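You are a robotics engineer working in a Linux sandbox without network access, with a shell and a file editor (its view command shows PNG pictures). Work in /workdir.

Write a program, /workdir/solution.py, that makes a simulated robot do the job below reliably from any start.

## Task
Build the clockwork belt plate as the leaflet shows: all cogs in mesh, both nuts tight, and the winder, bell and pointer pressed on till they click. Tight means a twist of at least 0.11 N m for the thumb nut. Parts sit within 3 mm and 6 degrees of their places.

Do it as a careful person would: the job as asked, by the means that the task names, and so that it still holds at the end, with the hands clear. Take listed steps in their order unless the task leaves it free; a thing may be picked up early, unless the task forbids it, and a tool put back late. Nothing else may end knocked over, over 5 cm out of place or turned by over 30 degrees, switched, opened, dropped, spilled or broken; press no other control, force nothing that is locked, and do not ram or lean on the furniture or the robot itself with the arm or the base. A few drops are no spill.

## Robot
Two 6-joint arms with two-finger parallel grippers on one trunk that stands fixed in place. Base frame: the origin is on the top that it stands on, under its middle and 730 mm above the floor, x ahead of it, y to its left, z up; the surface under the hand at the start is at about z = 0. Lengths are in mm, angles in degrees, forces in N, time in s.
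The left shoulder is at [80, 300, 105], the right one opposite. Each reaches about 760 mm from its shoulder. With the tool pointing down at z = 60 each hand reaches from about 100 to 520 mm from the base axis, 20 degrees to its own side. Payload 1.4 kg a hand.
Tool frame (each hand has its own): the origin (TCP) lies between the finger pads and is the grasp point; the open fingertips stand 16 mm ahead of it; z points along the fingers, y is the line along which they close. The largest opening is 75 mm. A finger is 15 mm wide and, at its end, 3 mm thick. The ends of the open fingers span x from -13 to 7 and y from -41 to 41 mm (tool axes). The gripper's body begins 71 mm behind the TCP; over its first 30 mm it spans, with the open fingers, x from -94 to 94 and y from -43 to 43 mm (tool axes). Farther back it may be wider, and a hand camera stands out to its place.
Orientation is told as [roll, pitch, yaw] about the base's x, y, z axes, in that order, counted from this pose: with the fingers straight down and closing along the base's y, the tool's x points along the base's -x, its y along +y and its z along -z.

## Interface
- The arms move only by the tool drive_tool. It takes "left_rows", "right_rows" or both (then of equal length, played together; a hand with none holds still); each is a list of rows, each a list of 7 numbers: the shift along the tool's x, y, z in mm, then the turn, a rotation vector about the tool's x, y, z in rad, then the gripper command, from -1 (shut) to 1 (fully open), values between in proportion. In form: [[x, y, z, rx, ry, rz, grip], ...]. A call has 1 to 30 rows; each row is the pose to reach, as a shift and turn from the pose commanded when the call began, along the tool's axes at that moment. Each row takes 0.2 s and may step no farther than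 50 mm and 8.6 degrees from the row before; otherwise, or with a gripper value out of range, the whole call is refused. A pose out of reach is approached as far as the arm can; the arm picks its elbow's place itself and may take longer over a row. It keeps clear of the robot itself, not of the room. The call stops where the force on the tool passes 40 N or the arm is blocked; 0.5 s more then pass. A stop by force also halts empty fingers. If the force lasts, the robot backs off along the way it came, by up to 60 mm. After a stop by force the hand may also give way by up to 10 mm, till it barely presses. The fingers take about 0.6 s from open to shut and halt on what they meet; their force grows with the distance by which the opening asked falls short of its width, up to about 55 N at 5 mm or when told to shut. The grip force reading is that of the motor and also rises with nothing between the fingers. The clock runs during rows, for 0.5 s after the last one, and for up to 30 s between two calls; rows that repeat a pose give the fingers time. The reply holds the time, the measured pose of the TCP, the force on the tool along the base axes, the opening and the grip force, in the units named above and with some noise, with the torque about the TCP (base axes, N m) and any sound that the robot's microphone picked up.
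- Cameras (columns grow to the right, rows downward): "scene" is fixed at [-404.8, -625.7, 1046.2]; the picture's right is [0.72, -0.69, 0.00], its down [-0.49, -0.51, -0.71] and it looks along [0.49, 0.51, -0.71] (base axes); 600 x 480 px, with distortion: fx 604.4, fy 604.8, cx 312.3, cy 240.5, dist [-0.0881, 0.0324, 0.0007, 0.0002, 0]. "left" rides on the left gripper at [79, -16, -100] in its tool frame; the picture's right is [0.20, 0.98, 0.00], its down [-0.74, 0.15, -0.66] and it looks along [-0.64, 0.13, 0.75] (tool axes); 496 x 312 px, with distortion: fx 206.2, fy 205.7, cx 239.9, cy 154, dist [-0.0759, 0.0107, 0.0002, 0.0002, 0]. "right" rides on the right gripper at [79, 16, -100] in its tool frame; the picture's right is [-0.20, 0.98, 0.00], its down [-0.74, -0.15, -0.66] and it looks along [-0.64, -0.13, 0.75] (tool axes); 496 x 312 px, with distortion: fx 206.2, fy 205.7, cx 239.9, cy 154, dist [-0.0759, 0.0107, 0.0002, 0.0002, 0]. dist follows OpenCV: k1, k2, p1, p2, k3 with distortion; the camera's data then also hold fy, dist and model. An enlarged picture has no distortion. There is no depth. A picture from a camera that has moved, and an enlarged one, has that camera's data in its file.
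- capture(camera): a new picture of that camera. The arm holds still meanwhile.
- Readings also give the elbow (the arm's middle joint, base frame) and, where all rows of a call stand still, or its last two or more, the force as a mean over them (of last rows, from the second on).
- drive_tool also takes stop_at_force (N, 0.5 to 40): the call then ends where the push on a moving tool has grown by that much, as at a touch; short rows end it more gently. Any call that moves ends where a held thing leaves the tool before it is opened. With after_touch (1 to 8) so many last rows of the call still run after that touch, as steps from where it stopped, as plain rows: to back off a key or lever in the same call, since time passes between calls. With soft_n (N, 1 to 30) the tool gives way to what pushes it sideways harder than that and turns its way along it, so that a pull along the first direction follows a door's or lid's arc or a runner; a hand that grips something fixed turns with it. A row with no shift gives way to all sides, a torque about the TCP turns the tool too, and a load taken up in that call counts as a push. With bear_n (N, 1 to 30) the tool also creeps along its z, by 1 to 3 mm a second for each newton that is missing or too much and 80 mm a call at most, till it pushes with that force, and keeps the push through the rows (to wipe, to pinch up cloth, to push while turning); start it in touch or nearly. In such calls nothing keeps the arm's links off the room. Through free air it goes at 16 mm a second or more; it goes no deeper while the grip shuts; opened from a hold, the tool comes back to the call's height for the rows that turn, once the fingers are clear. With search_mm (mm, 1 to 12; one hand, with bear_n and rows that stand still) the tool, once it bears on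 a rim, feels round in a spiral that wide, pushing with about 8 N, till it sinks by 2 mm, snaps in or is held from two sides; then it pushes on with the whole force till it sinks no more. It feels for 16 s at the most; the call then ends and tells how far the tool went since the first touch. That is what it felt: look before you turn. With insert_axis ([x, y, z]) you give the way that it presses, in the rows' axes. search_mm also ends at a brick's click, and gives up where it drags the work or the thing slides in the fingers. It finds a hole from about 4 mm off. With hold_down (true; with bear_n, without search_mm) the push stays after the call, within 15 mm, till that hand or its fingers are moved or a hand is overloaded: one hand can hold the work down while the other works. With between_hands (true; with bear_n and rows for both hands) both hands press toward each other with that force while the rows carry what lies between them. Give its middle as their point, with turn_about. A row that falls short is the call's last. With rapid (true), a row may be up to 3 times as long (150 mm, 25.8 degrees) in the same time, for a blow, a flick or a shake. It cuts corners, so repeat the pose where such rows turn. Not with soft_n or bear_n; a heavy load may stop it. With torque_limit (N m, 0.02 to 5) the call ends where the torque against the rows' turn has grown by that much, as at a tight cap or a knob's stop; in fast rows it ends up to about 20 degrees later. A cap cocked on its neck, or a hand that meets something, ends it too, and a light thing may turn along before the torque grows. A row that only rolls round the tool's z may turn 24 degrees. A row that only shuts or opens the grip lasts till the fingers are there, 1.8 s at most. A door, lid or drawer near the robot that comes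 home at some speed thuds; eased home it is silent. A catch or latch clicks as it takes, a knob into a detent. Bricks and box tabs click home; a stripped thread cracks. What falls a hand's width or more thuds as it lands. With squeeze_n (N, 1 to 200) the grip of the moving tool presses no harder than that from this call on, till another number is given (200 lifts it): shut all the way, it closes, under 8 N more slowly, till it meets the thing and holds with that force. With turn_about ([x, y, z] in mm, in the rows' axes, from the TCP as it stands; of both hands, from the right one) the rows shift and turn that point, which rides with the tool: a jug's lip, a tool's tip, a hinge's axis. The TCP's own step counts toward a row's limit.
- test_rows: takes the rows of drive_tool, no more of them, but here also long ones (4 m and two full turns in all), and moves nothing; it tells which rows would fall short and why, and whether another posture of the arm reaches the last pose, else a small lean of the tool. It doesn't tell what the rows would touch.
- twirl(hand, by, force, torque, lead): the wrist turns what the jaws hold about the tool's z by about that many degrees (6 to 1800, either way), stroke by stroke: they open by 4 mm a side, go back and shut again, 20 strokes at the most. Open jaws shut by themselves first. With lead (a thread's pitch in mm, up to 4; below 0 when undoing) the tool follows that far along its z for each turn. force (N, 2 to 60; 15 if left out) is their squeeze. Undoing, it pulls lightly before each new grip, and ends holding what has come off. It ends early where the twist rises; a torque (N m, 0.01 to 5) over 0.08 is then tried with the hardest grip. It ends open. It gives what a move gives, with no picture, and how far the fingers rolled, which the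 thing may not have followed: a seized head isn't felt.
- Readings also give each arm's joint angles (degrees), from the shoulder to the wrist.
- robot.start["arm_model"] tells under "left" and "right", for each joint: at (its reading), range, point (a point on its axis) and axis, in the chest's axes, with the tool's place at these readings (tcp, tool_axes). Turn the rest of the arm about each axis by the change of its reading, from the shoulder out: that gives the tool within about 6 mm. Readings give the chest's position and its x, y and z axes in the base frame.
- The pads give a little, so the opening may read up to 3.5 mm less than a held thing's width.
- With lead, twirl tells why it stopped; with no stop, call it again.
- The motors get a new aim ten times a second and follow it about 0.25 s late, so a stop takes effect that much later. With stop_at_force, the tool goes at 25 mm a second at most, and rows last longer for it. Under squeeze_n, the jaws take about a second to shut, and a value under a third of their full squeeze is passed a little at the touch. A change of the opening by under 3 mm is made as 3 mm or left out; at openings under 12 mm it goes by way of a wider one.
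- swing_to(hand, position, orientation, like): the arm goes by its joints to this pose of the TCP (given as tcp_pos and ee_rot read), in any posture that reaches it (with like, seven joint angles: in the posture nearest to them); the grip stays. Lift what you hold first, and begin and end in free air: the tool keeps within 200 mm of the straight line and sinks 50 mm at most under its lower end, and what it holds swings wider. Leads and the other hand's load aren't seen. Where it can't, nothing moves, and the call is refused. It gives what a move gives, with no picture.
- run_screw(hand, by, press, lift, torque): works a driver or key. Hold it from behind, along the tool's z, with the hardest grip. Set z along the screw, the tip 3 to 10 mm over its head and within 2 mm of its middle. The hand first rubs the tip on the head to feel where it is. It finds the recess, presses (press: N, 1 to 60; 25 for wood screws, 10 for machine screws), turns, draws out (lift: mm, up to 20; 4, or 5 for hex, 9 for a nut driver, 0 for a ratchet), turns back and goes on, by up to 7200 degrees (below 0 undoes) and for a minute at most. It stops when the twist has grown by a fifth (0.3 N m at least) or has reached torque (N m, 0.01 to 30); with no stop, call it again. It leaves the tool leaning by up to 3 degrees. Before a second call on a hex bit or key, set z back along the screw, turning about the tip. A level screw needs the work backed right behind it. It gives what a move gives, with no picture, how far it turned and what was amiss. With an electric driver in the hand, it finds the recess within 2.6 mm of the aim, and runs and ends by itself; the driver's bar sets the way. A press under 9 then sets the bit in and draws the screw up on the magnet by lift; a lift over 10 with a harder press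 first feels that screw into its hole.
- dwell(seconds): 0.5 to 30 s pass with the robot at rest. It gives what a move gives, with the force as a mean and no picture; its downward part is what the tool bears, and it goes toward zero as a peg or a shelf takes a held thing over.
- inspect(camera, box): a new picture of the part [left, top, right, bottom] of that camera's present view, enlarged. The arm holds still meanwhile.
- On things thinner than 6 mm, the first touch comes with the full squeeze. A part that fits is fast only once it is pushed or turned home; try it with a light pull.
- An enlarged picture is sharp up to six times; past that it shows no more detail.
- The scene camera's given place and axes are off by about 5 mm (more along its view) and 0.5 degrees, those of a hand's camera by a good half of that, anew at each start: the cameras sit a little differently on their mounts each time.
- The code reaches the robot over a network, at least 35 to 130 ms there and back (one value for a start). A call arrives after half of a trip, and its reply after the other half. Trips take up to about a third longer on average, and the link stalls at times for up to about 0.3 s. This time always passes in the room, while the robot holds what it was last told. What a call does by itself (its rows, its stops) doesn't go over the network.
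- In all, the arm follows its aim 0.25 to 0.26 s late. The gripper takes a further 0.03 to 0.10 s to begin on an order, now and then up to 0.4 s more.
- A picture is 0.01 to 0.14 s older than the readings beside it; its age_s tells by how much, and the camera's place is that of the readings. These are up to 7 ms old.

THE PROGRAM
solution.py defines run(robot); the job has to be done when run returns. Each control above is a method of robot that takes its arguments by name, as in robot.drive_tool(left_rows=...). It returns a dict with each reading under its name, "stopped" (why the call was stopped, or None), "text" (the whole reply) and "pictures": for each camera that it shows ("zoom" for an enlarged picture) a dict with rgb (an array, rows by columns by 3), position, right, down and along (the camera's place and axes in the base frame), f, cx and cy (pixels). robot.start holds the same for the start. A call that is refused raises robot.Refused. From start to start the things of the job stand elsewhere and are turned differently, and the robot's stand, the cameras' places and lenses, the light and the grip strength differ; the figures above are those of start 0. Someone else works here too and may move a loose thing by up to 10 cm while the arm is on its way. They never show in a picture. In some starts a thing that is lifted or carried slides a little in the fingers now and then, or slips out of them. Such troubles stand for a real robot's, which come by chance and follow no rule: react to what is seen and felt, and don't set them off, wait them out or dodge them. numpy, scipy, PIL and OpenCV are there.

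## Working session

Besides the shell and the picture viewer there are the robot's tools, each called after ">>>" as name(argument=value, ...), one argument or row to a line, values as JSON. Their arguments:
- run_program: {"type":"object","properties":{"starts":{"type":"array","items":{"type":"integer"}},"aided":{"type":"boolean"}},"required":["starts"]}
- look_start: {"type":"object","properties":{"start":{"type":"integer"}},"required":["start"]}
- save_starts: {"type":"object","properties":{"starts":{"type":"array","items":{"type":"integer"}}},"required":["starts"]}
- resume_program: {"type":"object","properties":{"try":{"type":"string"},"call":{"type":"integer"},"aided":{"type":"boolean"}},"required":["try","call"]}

Start 0 reads:
time: 0.0
left_tcp_pos: [398.9, 294.1, 113.5]
left_ee_rot: [-0.5, 0.0, 0.2]
left_force: [-0.3, -0.9, -0.4]
left_torque: [-0.01, 0.02, 0.01]
left_grip_width: 74.9
left_grip_force: 0.1
left_joint angles: [0.6, 24.8, 0.0, 76.9, 78.3, 89.5, 0.9]
left_elbow: [191.1, 297.9, 344.9]
right_tcp_pos: [399.1, -294.2, 127.5]
right_ee_rot: [0.6, 1.0, -0.3]
right_force: [0.3, -0.3, 0.0]
right_torque: [0.01, -0.01, -0.01]
right_grip_width: 74.9
right_grip_force: 0.1
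right_joint angles: [0.6, 26.2, 0.0, 71.8, 82.9, 89.4, 0.8]
right_elbow: [197.1, -299.0, 341.8]
chest position: [-0.1, 0.1, 105.0]
chest axes: [[1.0, 0.0, 0.0], [0.0, 1.0, 0.0], [0.0, 0.0, 1.0]]
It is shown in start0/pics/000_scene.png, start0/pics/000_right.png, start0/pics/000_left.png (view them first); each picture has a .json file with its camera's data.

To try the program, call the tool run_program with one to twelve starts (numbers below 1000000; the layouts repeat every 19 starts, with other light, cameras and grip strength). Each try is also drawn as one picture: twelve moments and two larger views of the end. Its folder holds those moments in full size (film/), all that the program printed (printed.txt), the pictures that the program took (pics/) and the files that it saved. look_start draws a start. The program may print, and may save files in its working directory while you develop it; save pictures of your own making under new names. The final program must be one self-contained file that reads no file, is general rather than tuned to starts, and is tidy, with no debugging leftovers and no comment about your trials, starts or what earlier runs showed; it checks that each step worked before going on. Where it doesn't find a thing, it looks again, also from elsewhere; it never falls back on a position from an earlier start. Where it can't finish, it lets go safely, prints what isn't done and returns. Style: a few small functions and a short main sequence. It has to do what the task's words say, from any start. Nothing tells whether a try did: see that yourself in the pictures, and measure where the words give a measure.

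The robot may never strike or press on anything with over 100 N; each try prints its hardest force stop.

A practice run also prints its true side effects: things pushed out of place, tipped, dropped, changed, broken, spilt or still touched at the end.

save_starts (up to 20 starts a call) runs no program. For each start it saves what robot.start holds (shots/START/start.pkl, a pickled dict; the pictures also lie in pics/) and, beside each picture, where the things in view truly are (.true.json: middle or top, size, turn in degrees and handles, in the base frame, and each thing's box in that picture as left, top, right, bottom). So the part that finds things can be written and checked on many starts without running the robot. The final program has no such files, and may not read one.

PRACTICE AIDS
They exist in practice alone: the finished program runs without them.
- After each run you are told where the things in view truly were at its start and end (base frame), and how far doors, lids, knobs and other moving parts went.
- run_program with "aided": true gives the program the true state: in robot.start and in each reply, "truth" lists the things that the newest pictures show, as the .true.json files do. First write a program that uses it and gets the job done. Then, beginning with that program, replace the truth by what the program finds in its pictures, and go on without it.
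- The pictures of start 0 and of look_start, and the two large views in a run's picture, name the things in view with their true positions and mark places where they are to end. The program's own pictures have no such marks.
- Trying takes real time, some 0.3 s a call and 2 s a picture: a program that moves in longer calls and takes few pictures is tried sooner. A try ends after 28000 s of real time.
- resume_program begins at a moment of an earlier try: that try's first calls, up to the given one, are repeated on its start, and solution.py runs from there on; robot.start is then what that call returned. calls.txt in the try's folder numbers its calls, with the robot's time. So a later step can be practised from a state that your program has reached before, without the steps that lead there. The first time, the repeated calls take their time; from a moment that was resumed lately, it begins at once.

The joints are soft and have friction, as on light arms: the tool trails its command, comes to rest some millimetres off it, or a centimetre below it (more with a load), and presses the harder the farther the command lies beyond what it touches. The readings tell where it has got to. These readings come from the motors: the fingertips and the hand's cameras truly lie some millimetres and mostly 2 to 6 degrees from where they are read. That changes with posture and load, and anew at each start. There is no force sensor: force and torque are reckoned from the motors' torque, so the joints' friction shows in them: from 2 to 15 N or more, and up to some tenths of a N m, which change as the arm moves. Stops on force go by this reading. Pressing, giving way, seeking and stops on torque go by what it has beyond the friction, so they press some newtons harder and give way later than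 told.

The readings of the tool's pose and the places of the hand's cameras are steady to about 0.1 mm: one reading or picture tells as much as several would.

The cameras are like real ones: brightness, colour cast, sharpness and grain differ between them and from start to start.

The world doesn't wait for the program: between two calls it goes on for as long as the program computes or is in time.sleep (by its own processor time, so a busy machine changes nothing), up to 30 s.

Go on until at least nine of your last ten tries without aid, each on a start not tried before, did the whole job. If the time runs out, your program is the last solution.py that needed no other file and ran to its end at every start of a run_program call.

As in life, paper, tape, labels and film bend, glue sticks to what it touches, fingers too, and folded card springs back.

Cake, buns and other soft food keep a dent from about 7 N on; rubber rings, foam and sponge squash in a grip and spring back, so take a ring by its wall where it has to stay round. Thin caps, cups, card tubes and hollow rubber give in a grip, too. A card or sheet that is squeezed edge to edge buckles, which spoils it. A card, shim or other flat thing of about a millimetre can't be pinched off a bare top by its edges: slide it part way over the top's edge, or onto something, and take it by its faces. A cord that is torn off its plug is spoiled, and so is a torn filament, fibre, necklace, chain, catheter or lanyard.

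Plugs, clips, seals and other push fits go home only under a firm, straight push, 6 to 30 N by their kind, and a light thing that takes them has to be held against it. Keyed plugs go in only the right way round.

```bash
cd /workdir; ls -laR . | head -50; cat start0/pics/*.json; nproc; free -g; python3 -c "import cv2, scipy, numpy; print(cv2.__version__, scipy.__version__, numpy.__version__)"; python3 --version
```

```text
.:
total 16
drwxr-xr-x  4 agent agent 4096 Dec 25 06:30 .
drwxr-xr-x 22 root  root  4096 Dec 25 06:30 ..
drwxr-xr-x  2 agent agent 4096 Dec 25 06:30 pics
drwxr-xr-x  3 agent agent 4096 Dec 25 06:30 start0

./pics:
total 8
drwxr-xr-x 2 agent agent 4096 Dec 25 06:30 .
drwxr-xr-x 4 agent agent 4096 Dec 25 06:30 ..

./start0:
total 12
drwxr-xr-x 3 agent agent 4096 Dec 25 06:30 .
drwxr-xr-x 4 agent agent 4096 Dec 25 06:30 ..
drwxr-xr-x 2 agent agent 4096 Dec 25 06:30 pics

./start0/pics:
total 956
drwxr-xr-x 2 agent agent   4096 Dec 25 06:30 .
drwxr-xr-x 3 agent agent   4096 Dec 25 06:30 ..
-rw-r--r-- 1 agent agent    274 Jan  1  1970 000_left.json
-rw-r--r-- 1 agent agent 239653 Jan  1  1970 000_left.png
-rw-r--r-- 1 agent agent    273 Jan  1  1970 000_right.json
-rw-r--r-- 1 agent agent 223730 Jan  1  1970 000_right.png
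-rw-r--r-- 1 agent agent    275 Jan  1  1970 000_scene.json
-rw-r--r-- 1 agent agent 491112 Jan  1  1970 000_scene.png
{"position": [320.2, 278.3, 213.4], "right": [-0.2067, 0.9784, -0.0079], "down": [0.7371, 0.1611, 0.6562], "along": [0.6434, 0.1298, -0.7545], "f": 206.2, "cx": 239.9, "cy": 154.0, "fy": 205.7, "dist": [-0.0759, 0.0107, 0.0002, 0.0002, 0], "model": "radial", "age_s": 0.032}{"position": [324.0, -278.1, 229.5], "right": [0.2084, 0.978, 0.0079], "down": [0.7485, -0.1646, 0.6424], "along": [0.6295, -0.128, -0.7664], "f": 206.2, "cx": 239.9, "cy": 154.0, "fy": 205.7, "dist": [-0.0759, 0.0107, 0.0002, 0.0002, 0], "model": "radial", "age_s": 0.049}{"position": [-404.8, -625.7, 1046.2], "right": [0.7233, -0.6905, 0.0], "down": [-0.4882, -0.5114, -0.7072], "along": [0.4884, 0.5116, -0.707], "f": 604.4, "cx": 312.3, "cy": 240.5, "fy": 604.8, "dist": [-0.0881, 0.0324, 0.0007, 0.0002, 0], "model": "radial", "age_s": 0.044}2
               total        used        free      shared  buff/cache   available
Mem:               3           0           3           0           0           3
Swap:              0           0           0
4.12.0 1.16.1 2.3.5
Python 3.13.15
```

View /workdir/start0/pics/000_scene.png

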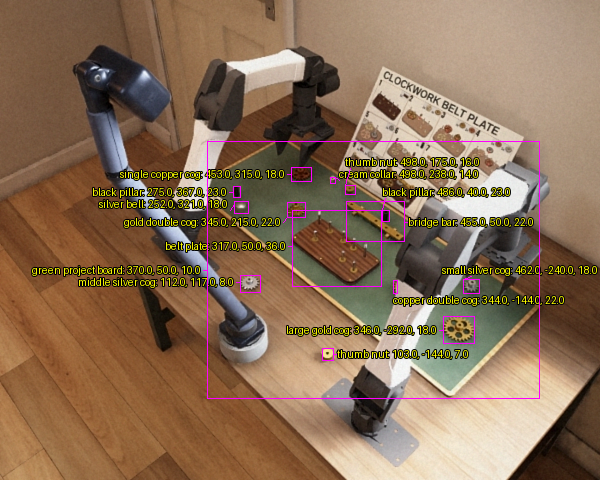

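View /workdir/start0/pics/000_right.png

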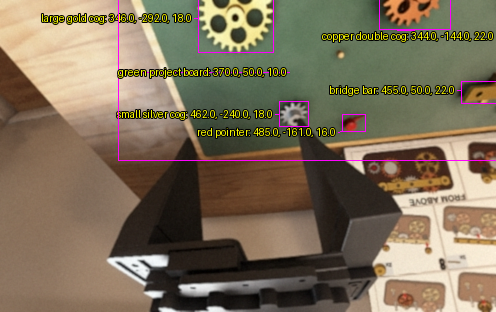

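View /workdir/start0/pics/000_left.png

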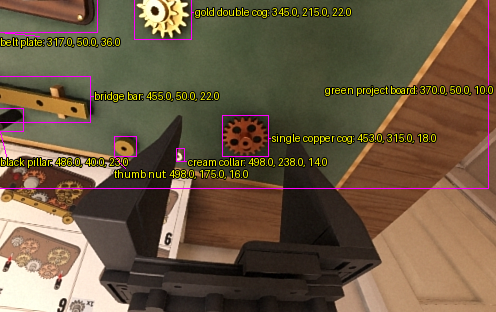

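>>> save_starts(
  starts=[0,1,2,3,4,5,6,7,8,9,10,11,12,13,14,15,16,17,18],
)

```text
shots/0: start.pkl, pics/000_scene.true.json, pics/000_right.true.json, pics/000_left.true.json
shots/1: start.pkl, pics/000_scene.true.json, pics/000_right.true.json, pics/000_left.true.json
shots/2: start.pkl, pics/000_scene.true.json, pics/000_right.true.json, pics/000_left.true.json
shots/3: start.pkl, pics/000_scene.true.json, pics/000_right.true.json, pics/000_left.true.json
shots/4: start.pkl, pics/000_scene.true.json, pics/000_right.true.json, pics/000_left.true.json
shots/5: start.pkl, pics/000_scene.true.json, pics/000_right.true.json, pics/000_left.true.json
shots/6: start.pkl, pics/000_scene.true.json, pics/000_right.true.json, pics/000_left.true.json
shots/7: start.pkl, pics/000_scene.true.json, pics/000_right.true.json, pics/000_left.true.json
shots/8: start.pkl, pics/000_scene.true.json, pics/000_right.true.json, pics/000_left.true.json
shots/9: start.pkl, pics/000_scene.true.json, pics/000_right.true.json, pics/000_left.true.json
shots/10: start.pkl, pics/000_scene.true.json, pics/000_right.true.json, pics/000_left.true.json
shots/11: start.pkl, pics/000_scene.true.json, pics/000_right.true.json, pics/000_left.true.json
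shots/12: start.pkl, pics/000_scene.true.json, pics/000_right.true.json, pics/000_left.true.json
shots/13: start.pkl, pics/000_scene.true.json, pics/000_right.true.json, pics/000_left.true.json
shots/14: start.pkl, pics/000_scene.true.json, pics/000_right.true.json, pics/000_left.true.json
shots/15: start.pkl, pics/000_scene.true.json, pics/000_right.true.json, pics/000_left.true.json
shots/16: start.pkl, pics/000_scene.true.json, pics/000_right.true.json, pics/000_left.true.json
shots/17: start.pkl, pics/000_scene.true.json, pics/000_right.true.json, pics/000_left.true.json
shots/18: start.pkl, pics/000_scene.true.json, pics/000_right.true.json, pics/000_left.true.json
```

>>> look_start(
  start=1,
)

```text
time: 0.0
left_tcp_pos: [398.0, 293.6, 126.8]
left_ee_rot: [-0.8, 0.2, 0.2]
left_force: [0.0, 0.4, -0.2]
left_torque: [-0.01, -0.01, -0.02]
left_grip_width: 75.0
left_grip_force: 0.1
left_joint angles: [0.6, 25.0, 0.0, 73.6, 81.5, 89.2, 0.8]
left_elbow: [191.1, 298.9, 344.1]
right_tcp_pos: [395.1, -294.6, 128.3]
right_ee_rot: [0.6, 1.1, -0.1]
right_force: [0.0, -0.1, 0.7]
right_torque: [-0.03, -0.01, 0.0]
right_grip_width: 75.0
right_grip_force: 0.0
right_joint angles: [0.5, 25.2, 0.0, 73.1, 82.7, 89.4, 0.6]
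right_elbow: [193.0, -299.2, 344.0]
chest position: [0.1, 0.2, 105.1]
chest axes: [[1.0, 0.0, 0.0], [0.0, 1.0, 0.0], [0.0, 0.0, 1.0]]
pictures: runs/002_start1/pics/000_scene.png, runs/002_start1/pics/000_right.png, runs/002_start1/pics/000_left.png
```

```bash
cd /workdir; ls -R shots/0 runs | head -40; cat shots/0/pics/000_scene.true.json; echo; cat shots/0/pics/000_left.true.json; echo; python3 -c "
import pickle
d=pickle.load(open('shots/0/start.pkl','rb'))
for k,v in d.items():
    if k=='pictures':
        for c,p in v.items(): print(c,{a:(b if a!='rgb' else b.shape) for a,b in p.items()})
    else: print(k,v)
"
```

```text
runs:
002_start1

runs/002_start1:
pics

runs/002_start1/pics:
000_left.json
000_left.png
000_right.json
000_right.png
000_scene.json
000_scene.png

shots/0:
pics
start.pkl

shots/0/pics:
000_left.json
000_left.png
000_left.true.json
000_right.json
000_right.png
000_right.true.json
000_scene.json
000_scene.png
000_scene.true.json
{"time_s": 0.0, "things": [{"name": "belt plate", "centre": [317.0, 50.0, 36.0], "size": [208.0, 110.0, 54.0], "yaw": -90.0, "tilt": 0, "foot_top_z": [9.0, 63.0], "box": [292, 210, 381, 286]}, {"name": "large gold cog", "centre": [346.0, -292.0, 18.0], "size": [65.0, 65.0, 18.0], "yaw": 28.0, "tilt": 0, "foot_top_z": [9.0, 27.0], "box": [443, 316, 474, 343]}, {"name": "copper double cog", "centre": [344.0, -144.0, 22.0], "size": [54.0, 54.0, 26.0], "yaw": -35.0, "tilt": 0, "foot_top_z": [9.0, 35.0], "box": [393, 280, 397, 293]}, {"name": "middle silver cog", "centre": [112.0, 117.0, 8.0], "size": [44.0, 44.0, 16.0], "yaw": 74.0, "tilt": 0, "foot_top_z": [0.0, 16.0], "box": [240, 275, 260, 292]}, {"name": "gold double cog", "centre": [345.0, 215.0, 22.0], "size": [44.0, 44.0, 26.0], "yaw": 92.0, "tilt": 0, "foot_top_z":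 [9.0, 35.0], "box": [287, 202, 305, 217]}, {"name": "single copper cog", "centre": [453.0, 315.0, 18.0], "size": [54.0, 54.0, 18.0], "yaw": -167.0, "tilt": 0, "foot_top_z": [9.0, 27.0], "box": [291, 167, 311, 181]}, {"name": "small silver cog", "centre": [462.0, -240.0, 18.0], "size": [34.0, 34.0, 18.0], "yaw": -97.0, "tilt": 0, "foot_top_z": [9.0, 27.0], "box": [463, 279, 479, 293]}, {"name": "cream collar", "centre": [498.0, 238.0, 14.0], "size": [13.0, 14.0, 10.0], "yaw": -21.0, "tilt": 0, "foot_top_z": [9.0, 19.0], "box": [330, 177, 335, 183]}, {"name": "bridge bar", "centre": [455.0, 50.0, 22.0], "size": [176.0, 18.0, 5.0], "yaw": -90.0, "tilt": 0, "foot_top_z": [19.0, 24.0], "box": [346, 201, 404, 241]}, {"name": "black pillar", "centre": [275.0, 367.0, 23.0], "size": [13.0, 14.0, 28.0], "yaw": -168.0, "tilt": 0, "foot_top_z": [9.0, 37.0], "box": [233, 186, 240, 197]}, {"name": "black pillar", "centre": [486.0, 40.0, 23.0], "size": [13.0, 14.0, 28.0], "yaw": -126.0, "tilt": 0, "foot_top_z": [9.0, 37.0], "box": [382, 210, 389, 221]}, {"name": "thumb nut", "centre": [498.0, 175.0, 16.0], "size": [23.0, 24.0, 13.0], "yaw": 14.0, "tilt": 0, "foot_top_z": [9.0, 22.0], "box": [345, 185, 355, 194]}, {"name": "thumb nut", "centre": [103.0, -144.0, 7.0], "size": [23.0, 24.0, 13.0], "yaw": -120.0, "tilt": 0, "foot_top_z": [0.0, 13.0], "box": [322, 348, 333, 360]}, {"name": "silver bell", "centre": [252.0, 321.0, 18.0], "size": [34.0, 34.0, 18.0], "yaw": 29.0, "tilt": 0, "foot_top_z": [9.0, 27.0], "box": [234, 201, 248, 213]}, {"name": "red pointer", "centre": [485.0, -161.0, 16.0], "size": [28.0, 14.0, 13.0], "yaw": 117.0, "tilt": 0, "foot_top_z": [9.0, 22.0]}, {"name": "green project board", "centre": [370.0, 50.0, 10.0], "size": [860.0, 330.0, 19.0], "yaw": -90.0, "tilt":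 0, "foot_top_z": [0.0, 19.0], "box": [207, 141, 539, 398]}]}
{"time_s": 0.0, "things": [{"name": "belt plate", "centre": [317.0, 50.0, 36.0], "size": [208.0, 110.0, 54.0], "yaw": -90.0, "tilt": 0, "foot_top_z": [9.0, 63.0], "box": [-18, -15, 97, 32]}, {"name": "large gold cog", "centre": [346.0, -292.0, 18.0], "size": [65.0, 65.0, 18.0], "yaw": 28.0, "tilt": 0, "foot_top_z": [9.0, 27.0]}, {"name": "copper double cog", "centre": [344.0, -144.0, 22.0], "size": [54.0, 54.0, 26.0], "yaw": -35.0, "tilt": 0, "foot_top_z": [9.0, 35.0]}, {"name": "middle silver cog", "centre": [112.0, 117.0, 8.0], "size": [44.0, 44.0, 16.0], "yaw": 74.0, "tilt": 0, "foot_top_z": [0.0, 16.0]}, {"name": "gold double cog", "centre": [345.0, 215.0, 22.0], "size": [44.0, 44.0, 26.0], "yaw": 92.0, "tilt": 0, "foot_top_z": [9.0, 35.0], "box": [134, -20, 191, 39]}, {"name": "single copper cog", "centre": [453.0, 315.0, 18.0], "size": [54.0, 54.0, 18.0], "yaw": -167.0, "tilt": 0, "foot_top_z": [9.0, 27.0], "box": [222, 115, 268, 156]}, {"name": "small silver cog", "centre": [462.0, -240.0, 18.0], "size": [34.0, 34.0, 18.0], "yaw": -97.0, "tilt": 0, "foot_top_z": [9.0, 27.0]}, {"name": "cream collar", "centre": [498.0, 238.0, 14.0], "size": [13.0, 14.0, 10.0], "yaw": -21.0, "tilt": 0, "foot_top_z": [9.0, 19.0], "box": [176, 148, 184, 161]}, {"name": "bridge bar", "centre": [455.0, 50.0, 22.0], "size": [176.0, 18.0, 5.0], "yaw": -90.0, "tilt": 0, "foot_top_z": [19.0, 24.0], "box": [-21, 76, 90, 122]}, {"name": "black pillar", "centre": [275.0, 367.0, 23.0], "size": [13.0, 14.0, 28.0], "yaw": -168.0, "tilt": 0, "foot_top_z": [9.0, 37.0]}, {"name": "black pillar", "centre": [486.0, 40.0, 23.0], "size": [13.0, 14.0, 28.0], "yaw": -126.0, "tilt": 0, "foot_top_z": [9.0, 37.0], "box": [-11, 108, 23, 131]}, {"name":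 "thumb nut", "centre": [498.0, 175.0, 16.0], "size": [23.0, 24.0, 13.0], "yaw": 14.0, "tilt": 0, "foot_top_z": [9.0, 22.0], "box": [114, 136, 136, 156]}, {"name": "thumb nut", "centre": [103.0, -144.0, 7.0], "size": [23.0, 24.0, 13.0], "yaw": -120.0, "tilt": 0, "foot_top_z": [0.0, 13.0]}, {"name": "silver bell", "centre": [252.0, 321.0, 18.0], "size": [34.0, 34.0, 18.0], "yaw": 29.0, "tilt": 0, "foot_top_z": [9.0, 27.0]}, {"name": "red pointer", "centre": [485.0, -161.0, 16.0], "size": [28.0, 14.0, 13.0], "yaw": 117.0, "tilt": 0, "foot_top_z": [9.0, 22.0]}, {"name": "green project board", "centre": [370.0, 50.0, 10.0], "size": [860.0, 330.0, 19.0], "yaw": -90.0, "tilt": 0, "foot_top_z": [0.0, 19.0], "box": [-21, -7, 488, 188]}]}
stopped None
text time: 0.0
left_tcp_pos: [398.9, 294.1, 113.5]
left_ee_rot: [-0.5, 0.0, 0.2]
left_force: [-0.3, -0.9, -0.4]
left_torque: [-0.01, 0.02, 0.01]
left_grip_width: 74.9
left_grip_force: 0.1
left_joint angles: [0.6, 24.8, 0.0, 76.9, 78.3, 89.5, 0.9]
left_elbow: [191.1, 297.9, 344.9]
right_tcp_pos: [399.1, -294.2, 127.5]
right_ee_rot: [0.6, 1.0, -0.3]
right_force: [0.3, -0.3, 0.0]
right_torque: [0.01, -0.01, -0.01]
right_grip_width: 74.9
right_grip_force: 0.1
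right_joint angles: [0.6, 26.2, 0.0, 71.8, 82.9, 89.4, 0.8]
right_elbow: [197.1, -299.0, 341.8]
chest position: [-0.1, 0.1, 105.0]
chest axes: [[1.0, 0.0, 0.0], [0.0, 1.0, 0.0], [0.0, 0.0, 1.0]]
time 0.0
left_tcp_pos [398.9, 294.1, 113.5]
left_ee_rot [-0.5, 0.0, 0.2]
left_force [-0.3, -0.9, -0.4]
left_torque [-0.01, 0.02, 0.01]
left_grip_width 74.9
left_grip_force 0.1
left_joint angles [0.6, 24.8, 0.0, 76.9, 78.3, 89.5, 0.9]
left_elbow [191.1, 297.9, 344.9]
right_tcp_pos [399.1, -294.2, 127.5]
right_ee_rot [0.6, 1.0, -0.3]
right_force [0.3, -0.3, 0.0]
right_torque [0.01, -0.01, -0.01]
right_grip_width 74.9
right_grip_force 0.1
right_joint angles [0.6, 26.2, 0.0, 71.8, 82.9, 89.4, 0.8]
right_elbow [197.1, -299.0, 341.8]
chest position [-0.1, 0.1, 105.0]
chest axes [[1.0, 0.0, 0.0], [0.0, 1.0, 0.0], [0.0, 0.0, 1.0]]
scene {'position': array([-404.8, -625.7, 1046.2]), 'right': array([ 0.7233, -0.6905,  0.    ]), 'down': array([-0.4882, -0.5114, -0.7072]), 'along': array([ 0.4884,  0.5116, -0.707 ]), 'f': 604.4, 'cx': 312.3, 'cy': 240.5, 'fy': 604.8, 'dist': array([-0.0881,  0.0324,  0.0007,  0.0002,  0.    ]), 'model': 'radial', 'age_s': 0.044, 'rgb': (480, 600, 3)}
right {'position': array([ 324. , -278.1,  229.5]), 'right': array([0.2084, 0.978 , 0.0079]), 'down': array([ 0.7485, -0.1646,  0.6424]), 'along': array([ 0.6295, -0.128 , -0.7664]), 'f': 206.2, 'cx': 239.9, 'cy': 154.0, 'fy': 205.7, 'dist': array([-0.0759,  0.0107,  0.0002,  0.0002,  0.    ]), 'model': 'radial', 'age_s': 0.049, 'rgb': (312, 496, 3)}
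left {'position': array([320.2, 278.3, 213.4]), 'right': array([-0.2067,  0.9784, -0.0079]), 'down': array([0.7371, 0.1611, 0.6562]), 'along': array([ 0.6434,  0.1298, -0.7545]), 'f': 206.2, 'cx': 239.9, 'cy': 154.0, 'fy': 205.7, 'dist': array([-0.0759,  0.0107,  0.0002,  0.0002,  0.    ]), 'model': 'radial', 'age_s': 0.032, 'rgb': (312, 496, 3)}
arm_model {'left': {'at': [0.65, 24.81, 0.0, 76.89, 78.29, 89.47, 0.89], 'range': [[-148.0, 173.0], [-88.0, 118.0], [0.0, 0.0], [2.0, 175.0], [-88.0, 88.0], [2.0, 178.0], [-118.0, 118.0]], 'point': [[60.0, 300.0, -40.9], [80.0, 299.7, 0.0], [80.0, 299.7, 0.0], [190.8, 298.5, 239.7], [442.8, 295.6, 248.8], [482.3, 295.2, 174.8], [442.9, 295.3, 139.5]], 'axis': [[0.0, 0.0, -1.0], [0.0113, 0.9999, 0.0], [0.0, 0.0, 0.0], [0.0113, 0.9999, 0.0], [0.0113, 0.9999, 0.0], [0.9999, -0.0113, 0.0003], [-0.0002, 0.0093, 1.0]], 'slides': [False, False, False, False, False, False, False], 'tcp': [398.9, 293.9, 8.5], 'tool_axes': [[-1.0, -0.0043, -0.0002], [-0.0043, 0.9999, -0.0093], [0.0002, -0.0093, -1.0]]}, 'right': {'at': [0.55, 26.24, 0.0, 71.83, 82.94, 89.4, 0.85], 'range': [[-148.0, 173.0], [-88.0, 118.0], [0.0, 0.0], [2.0, 175.0], [-88.0, 88.0], [2.0, 178.0], [-118.0, 118.0]], 'point': [[60.0, -300.0, -40.9], [80.0, -299.8, 0.0], [80.0, -299.8, 0.0], [196.7, -298.7, 236.8], [447.7, -296.2, 261.8], [485.9, -295.9, 187.2], [445.8, -295.9, 152.6]], 'axis': [[0.0, 0.0, 1.0], [-0.0097, 1.0, 0.0], [0.0, 0.0, 0.0], [-0.0097, 1.0, 0.0], [-0.0097, 1.0, 0.0], [-0.9998, -0.0096, 0.0177], [-0.0178, 0.0102, -0.9998]], 'slides': [False, False, False, False, False, False, False], 'tcp': [399.4, -294.3, 22.4], 'tool_axes': [[-0.9998, 0.0051, 0.0179], [0.0053, 0.9999, 0.0101], [-0.0178, 0.0102, -0.9998]]}}
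```

View /workdir/runs/002_start1/pics/000_scene.png

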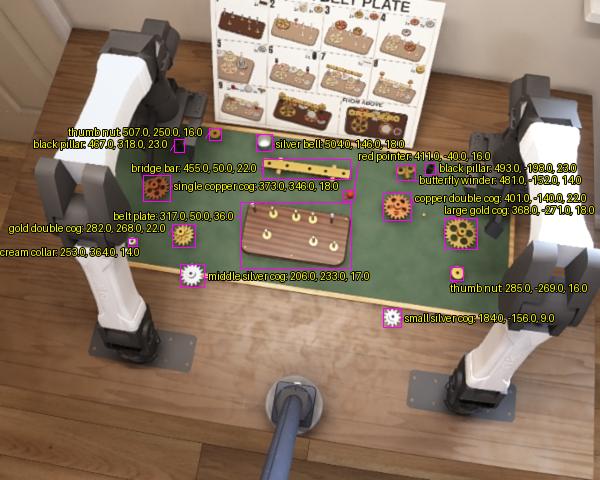

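```bash
cd /workdir; mkdir -p view; cat > /tmp/a.py <<'E'
import pickle, json, numpy as np, cv2
ims=[]
for s in range(19):
    d=pickle.load(open(f'shots/{s}/start.pkl','rb'))
    p=d['pictures']['scene']
    print(s,p['position'],p['along'],p['f'],p['rgb'].shape, d['pictures']['left']['f'],d['pictures']['left']['rgb'].shape, d['left_tcp_pos'], d['right_tcp_pos'], d['chest position'])
    im=cv2.resize(p['rgb'],(600,480)).copy(); cv2.putText(im,str(s),(5,25),0,1,(255,255,0),2)
    ims.append(im)
ims.append(ims[0]*0)
for k in range(0,20,6):
    a=ims[k:k+6]
    while len(a)<6:a.append(ims[0]*0)
    cv2.imwrite(f'view/sc{k}.png',np.vstack([np.hstack(a[:3]),np.hstack(a[3:])])[:,:,::-1])
for s in range(19):
    th={}
    for c in ['scene','left','right']:
        for t in json.load(open(f'shots/{s}/pics/000_{c}.true.json'))['things']:
            th[(t['name'],tuple(t['centre']))]=t
    print(s)
    for k,t in sorted(th.items()):
        print('   ',t['name'],t['centre'],t['size'],t['yaw'],t['tilt'],t['foot_top_z'],{a:b for a,b in t.items() if a not in('name','centre','size','yaw','tilt','foot_top_z','box')})
    if s>1: break
E
python3 /tmp/a.py
```

```text
0 [-404.8 -625.7 1046.2] [ 0.4884  0.5116 -0.707 ] 604.4 (480, 600, 3) 206.2 (312, 496, 3) [398.9, 294.1, 113.5] [399.1, -294.2, 127.5] [-0.1, 0.1, 105.0]
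1 [   5.6  -28.  1012.9] [ 0.2946  0.0409 -0.9547] 540.1 (480, 600, 3) 206.2 (312, 496, 3) [398.0, 293.6, 126.8] [395.1, -294.6, 128.3] [0.1, 0.2, 105.1]
2 [  49.   112.8 1088.4] [ 0.2575  0.0769 -0.9632] 455.4 (480, 600, 3) 206.2 (312, 496, 3) [397.8, 293.6, 117.5] [397.7, -294.5, 124.9] [0.1, 0.1, 104.8]
3 [ -75.6 -341.4  848.9] [ 0.3632  0.5035 -0.7839] 527.0 (480, 600, 3) 206.2 (312, 496, 3) [397.5, 294.2, 117.0] [397.7, -294.1, 124.9] [-0.1, -0.0, 105.0]
4 [-258.2 -681.1 1000.3] [ 0.4267  0.5677 -0.704 ] 604.4 (480, 600, 3) 206.2 (312, 496, 3) [397.8, 293.4, 118.3] [398.0, -293.9, 125.3] [-0.1, -0.1, 105.0]
5 [-103.6 -374.7  849.8] [ 0.3414  0.534  -0.7735] 573.8 (480, 600, 3) 206.2 (312, 496, 3) [396.8, 294.0, 117.4] [397.7, -294.2, 125.3] [0.1, 0.1, 105.1]
6 [-144.1  496.5  795.6] [ 0.3841 -0.5566 -0.7366] 587.7 (480, 600, 3) 206.2 (312, 496, 3) [398.0, 294.1, 111.8] [397.6, -294.4, 125.4] [0.0, -0.1, 105.0]
7 [-212.   864.6  629.3] [ 0.4311 -0.6872 -0.5848] 602.9 (480, 600, 3) 206.2 (312, 496, 3) [398.4, 294.6, 117.7] [397.5, -295.0, 125.0] [0.1, 0.0, 105.1]
8 [ -11.4  -83.9 1003. ] [ 0.2928  0.2079 -0.9333] 491.7 (480, 600, 3) 206.2 (312, 496, 3) [397.3, 294.5, 118.9] [396.9, -293.7, 126.0] [0.1, -0.0, 105.1]
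9 [  11.  -404.   864.6] [ 0.2424  0.5307 -0.8122] 604.4 (480, 600, 3) 206.2 (312, 496, 3) [397.8, 293.8, 112.0] [397.9, -294.2, 125.1] [-0.0, 0.1, 105.1]
10 [-152.4 -338.8  879.1] [ 0.4329  0.4724 -0.7677] 497.3 (480, 600, 3) 206.2 (312, 496, 3) [398.0, 294.5, 117.5] [398.2, -294.5, 124.8] [0.0, 0.0, 105.0]
11 [-278.  -939.9 1326.9] [ 0.3257  0.5832 -0.7442] 604.4 (480, 600, 3) 206.2 (312, 496, 3) [396.8, 294.1, 116.0] [398.4, -294.6, 124.4] [0.1, -0.1, 104.9]
12 [  13.9   -3.8 1023.8] [ 0.243   0.0207 -0.9698] 481.7 (480, 600, 3) 206.2 (312, 496, 3) [398.3, 294.0, 117.9] [397.8, -294.3, 125.0] [-0.1, 0.1, 105.1]
13 [ 25.1 379.  927. ] [ 0.2804 -0.496  -0.8218] 595.6 (480, 600, 3) 206.2 (312, 496, 3) [397.6, 294.3, 117.9] [397.7, -294.6, 125.4] [0.1, 0.1, 104.9]
14 [ -88.2 -318.7  884.1] [ 0.3492  0.3975 -0.8486] 491.9 (480, 600, 3) 206.2 (312, 496, 3) [397.4, 294.3, 117.0] [398.2, -295.1, 124.6] [0.2, 0.0, 105.0]
15 [-498.7 -850.1  819.1] [ 0.5603  0.6234 -0.5455] 604.4 (480, 600, 3) 206.2 (312, 496, 3) [397.3, 293.5, 117.0] [397.7, -294.2, 125.0] [0.2, -0.1, 105.0]
16 [ 151.5   -8.7 1034.9] [ 0.1631  0.03   -0.9862] 538.1 (480, 600, 3) 206.2 (312, 496, 3) [396.9, 293.0, 117.6] [397.5, -293.7, 124.9] [-0.1, 0.1, 105.1]
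17 [-290.  -609.8 1074.2] [ 0.4383  0.496  -0.7495] 604.4 (480, 600, 3) 206.2 (312, 496, 3) [397.9, 294.0, 117.9] [398.7, -294.9, 124.9] [-0.1, -0.0, 105.0]
18 [ 100.5  -13.2 1056.1] [ 0.2675  0.1073 -0.9576] 552.1 (480, 600, 3) 206.2 (312, 496, 3) [397.5, 293.5, 117.9] [398.0, -294.8, 125.0] [0.0, -0.0, 104.9]
0
    belt plate [317.0, 50.0, 36.0] [208.0, 110.0, 54.0] -90.0 0 [9.0, 63.0] {}
    black pillar [275.0, 367.0, 23.0] [13.0, 14.0, 28.0] -168.0 0 [9.0, 37.0] {}
    black pillar [486.0, 40.0, 23.0] [13.0, 14.0, 28.0] -126.0 0 [9.0, 37.0] {}
    bridge bar [455.0, 50.0, 22.0] [176.0, 18.0, 5.0] -90.0 0 [19.0, 24.0] {}
    copper double cog [344.0, -144.0, 22.0] [54.0, 54.0, 26.0] -35.0 0 [9.0, 35.0] {}
    cream collar [498.0, 238.0, 14.0] [13.0, 14.0, 10.0] -21.0 0 [9.0, 19.0] {}
    gold double cog [345.0, 215.0, 22.0] [44.0, 44.0, 26.0] 92.0 0 [9.0, 35.0] {}
    green project board [370.0, 50.0, 10.0] [860.0, 330.0, 19.0] -90.0 0 [0.0, 19.0] {}
    large gold cog [346.0, -292.0, 18.0] [65.0, 65.0, 18.0] 28.0 0 [9.0, 27.0] {}
    middle silver cog [112.0, 117.0, 8.0] [44.0, 44.0, 16.0] 74.0 0 [0.0, 16.0] {}
    red pointer [485.0, -161.0, 16.0] [28.0, 14.0, 13.0] 117.0 0 [9.0, 22.0] {}
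    silver bell [252.0, 321.0, 18.0] [34.0, 34.0, 18.0] 29.0 0 [9.0, 27.0] {}
    single copper cog [453.0, 315.0, 18.0] [54.0, 54.0, 18.0] -167.0 0 [9.0, 27.0] {}
    small silver cog [462.0, -240.0, 18.0] [34.0, 34.0, 18.0] -97.0 0 [9.0, 27.0] {}
    thumb nut [103.0, -144.0, 7.0] [23.0, 24.0, 13.0] -120.0 0 [0.0, 13.0] {}
    thumb nut [498.0, 175.0, 16.0] [23.0, 24.0, 13.0] 14.0 0 [9.0, 22.0] {}
1
    belt plate [317.0, 50.0, 36.0] [208.0, 110.0, 54.0] -90.0 0 [9.0, 63.0] {}
    black pillar [467.0, 318.0, 23.0] [13.0, 14.0, 28.0] 142.0 0 [9.0, 37.0] {}
    black pillar [493.0, -198.0, 23.0] [13.0, 14.0, 28.0] -63.0 0 [9.0, 37.0] {}
    bridge bar [455.0, 50.0, 22.0] [176.0, 18.0, 5.0] -90.0 0 [19.0, 24.0] {}
    butterfly winder [481.0, -152.0, 14.0] [39.0, 12.0, 33.0] 108.0 102 [5.0, 24.0] {}
    copper double cog [401.0, -140.0, 22.0] [54.0, 54.0, 26.0] 106.0 0 [9.0, 35.0] {}
    cream collar [253.0, 364.0, 14.0] [13.0, 14.0, 10.0] -15.0 0 [9.0, 19.0] {}
    gold double cog [282.0, 268.0, 22.0] [44.0, 44.0, 26.0] -75.0 0 [9.0, 35.0] {}
    large gold cog [368.0, -271.0, 18.0] [65.0, 65.0, 18.0] 162.0 0 [9.0, 27.0] {}
    middle silver cog [206.0, 233.0, 17.0] [44.0, 44.0, 16.0] 135.0 0 [9.0, 25.0] {}
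    red pointer [411.0, -40.0, 16.0] [28.0, 14.0, 13.0] 134.0 0 [9.0, 22.0] {}
    silver bell [504.0, 146.0, 18.0] [34.0, 34.0, 18.0] -32.0 0 [9.0, 27.0] {}
    single copper cog [373.0, 346.0, 18.0] [54.0, 54.0, 18.0] -130.0 0 [9.0, 27.0] {}
    small silver cog [184.0, -156.0, 9.0] [34.0, 34.0, 18.0] -37.0 0 [0.0, 18.0] {}
    thumb nut [285.0, -269.0, 16.0] [23.0, 24.0, 13.0] 91.0 0 [9.0, 22.0] {}
    thumb nut [507.0, 250.0, 16.0] [23.0, 24.0, 13.0] 25.0 0 [9.0, 22.0] {}
2
    belt plate [317.0, 250.0, 36.0] [208.0, 110.0, 54.0] -90.0 0 [9.0, 63.0] {}
    black pillar [250.0, 84.0, 23.0] [13.0, 14.0, 28.0] 98.0 0 [9.0, 37.0] {}
    black pillar [344.0, 566.0, 23.0] [13.0, 14.0, 28.0] 27.0 0 [9.0, 37.0] {}
    bridge bar [455.0, 250.0, 22.0] [176.0, 18.0, 5.0] -90.0 0 [19.0, 24.0] {}
    butterfly winder [358.0, -73.0, 14.0] [39.0, 12.0, 33.0] 32.0 102 [5.0, 24.0] {}
    copper double cog [58.0, 126.0, 13.0] [54.0, 54.0, 26.0] 108.0 0 [0.0, 26.0] {}
    cream collar [495.0, 181.0, 14.0] [13.0, 14.0, 10.0] -111.0 0 [9.0, 19.0] {}
    gold double cog [345.0, 415.0, 22.0] [44.0, 44.0, 26.0] 92.0 0 [9.0, 35.0] {}
    large gold cog [372.0, 84.0, 18.0] [65.0, 65.0, 18.0] -73.0 0 [9.0, 27.0] {}
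    middle silver cog [194.0, 439.0, 14.0] [44.0, 44.0, 16.0] -70.0 17 [-2.0, 30.0] {}
    red pointer [495.0, 48.0, 16.0] [28.0, 14.0, 13.0] -78.0 0 [9.0, 22.0] {}
    silver bell [502.0, 284.0, 18.0] [34.0, 34.0, 18.0] -108.0 0 [9.0, 27.0] {}
    single copper cog [491.0, 426.0, 18.0] [54.0, 54.0, 18.0] 176.0 0 [9.0, 27.0] {}
    small silver cog [288.0, -36.0, 18.0] [34.0, 34.0, 18.0] 103.0 0 [9.0, 27.0] {}
    thumb nut [438.0, 529.0, 16.0] [23.0, 24.0, 13.0] 132.0 0 [9.0, 22.0] {}
    thumb nut [468.0, 93.0, 16.0] [23.0, 24.0, 13.0] 69.0 0 [9.0, 22.0] {}
```

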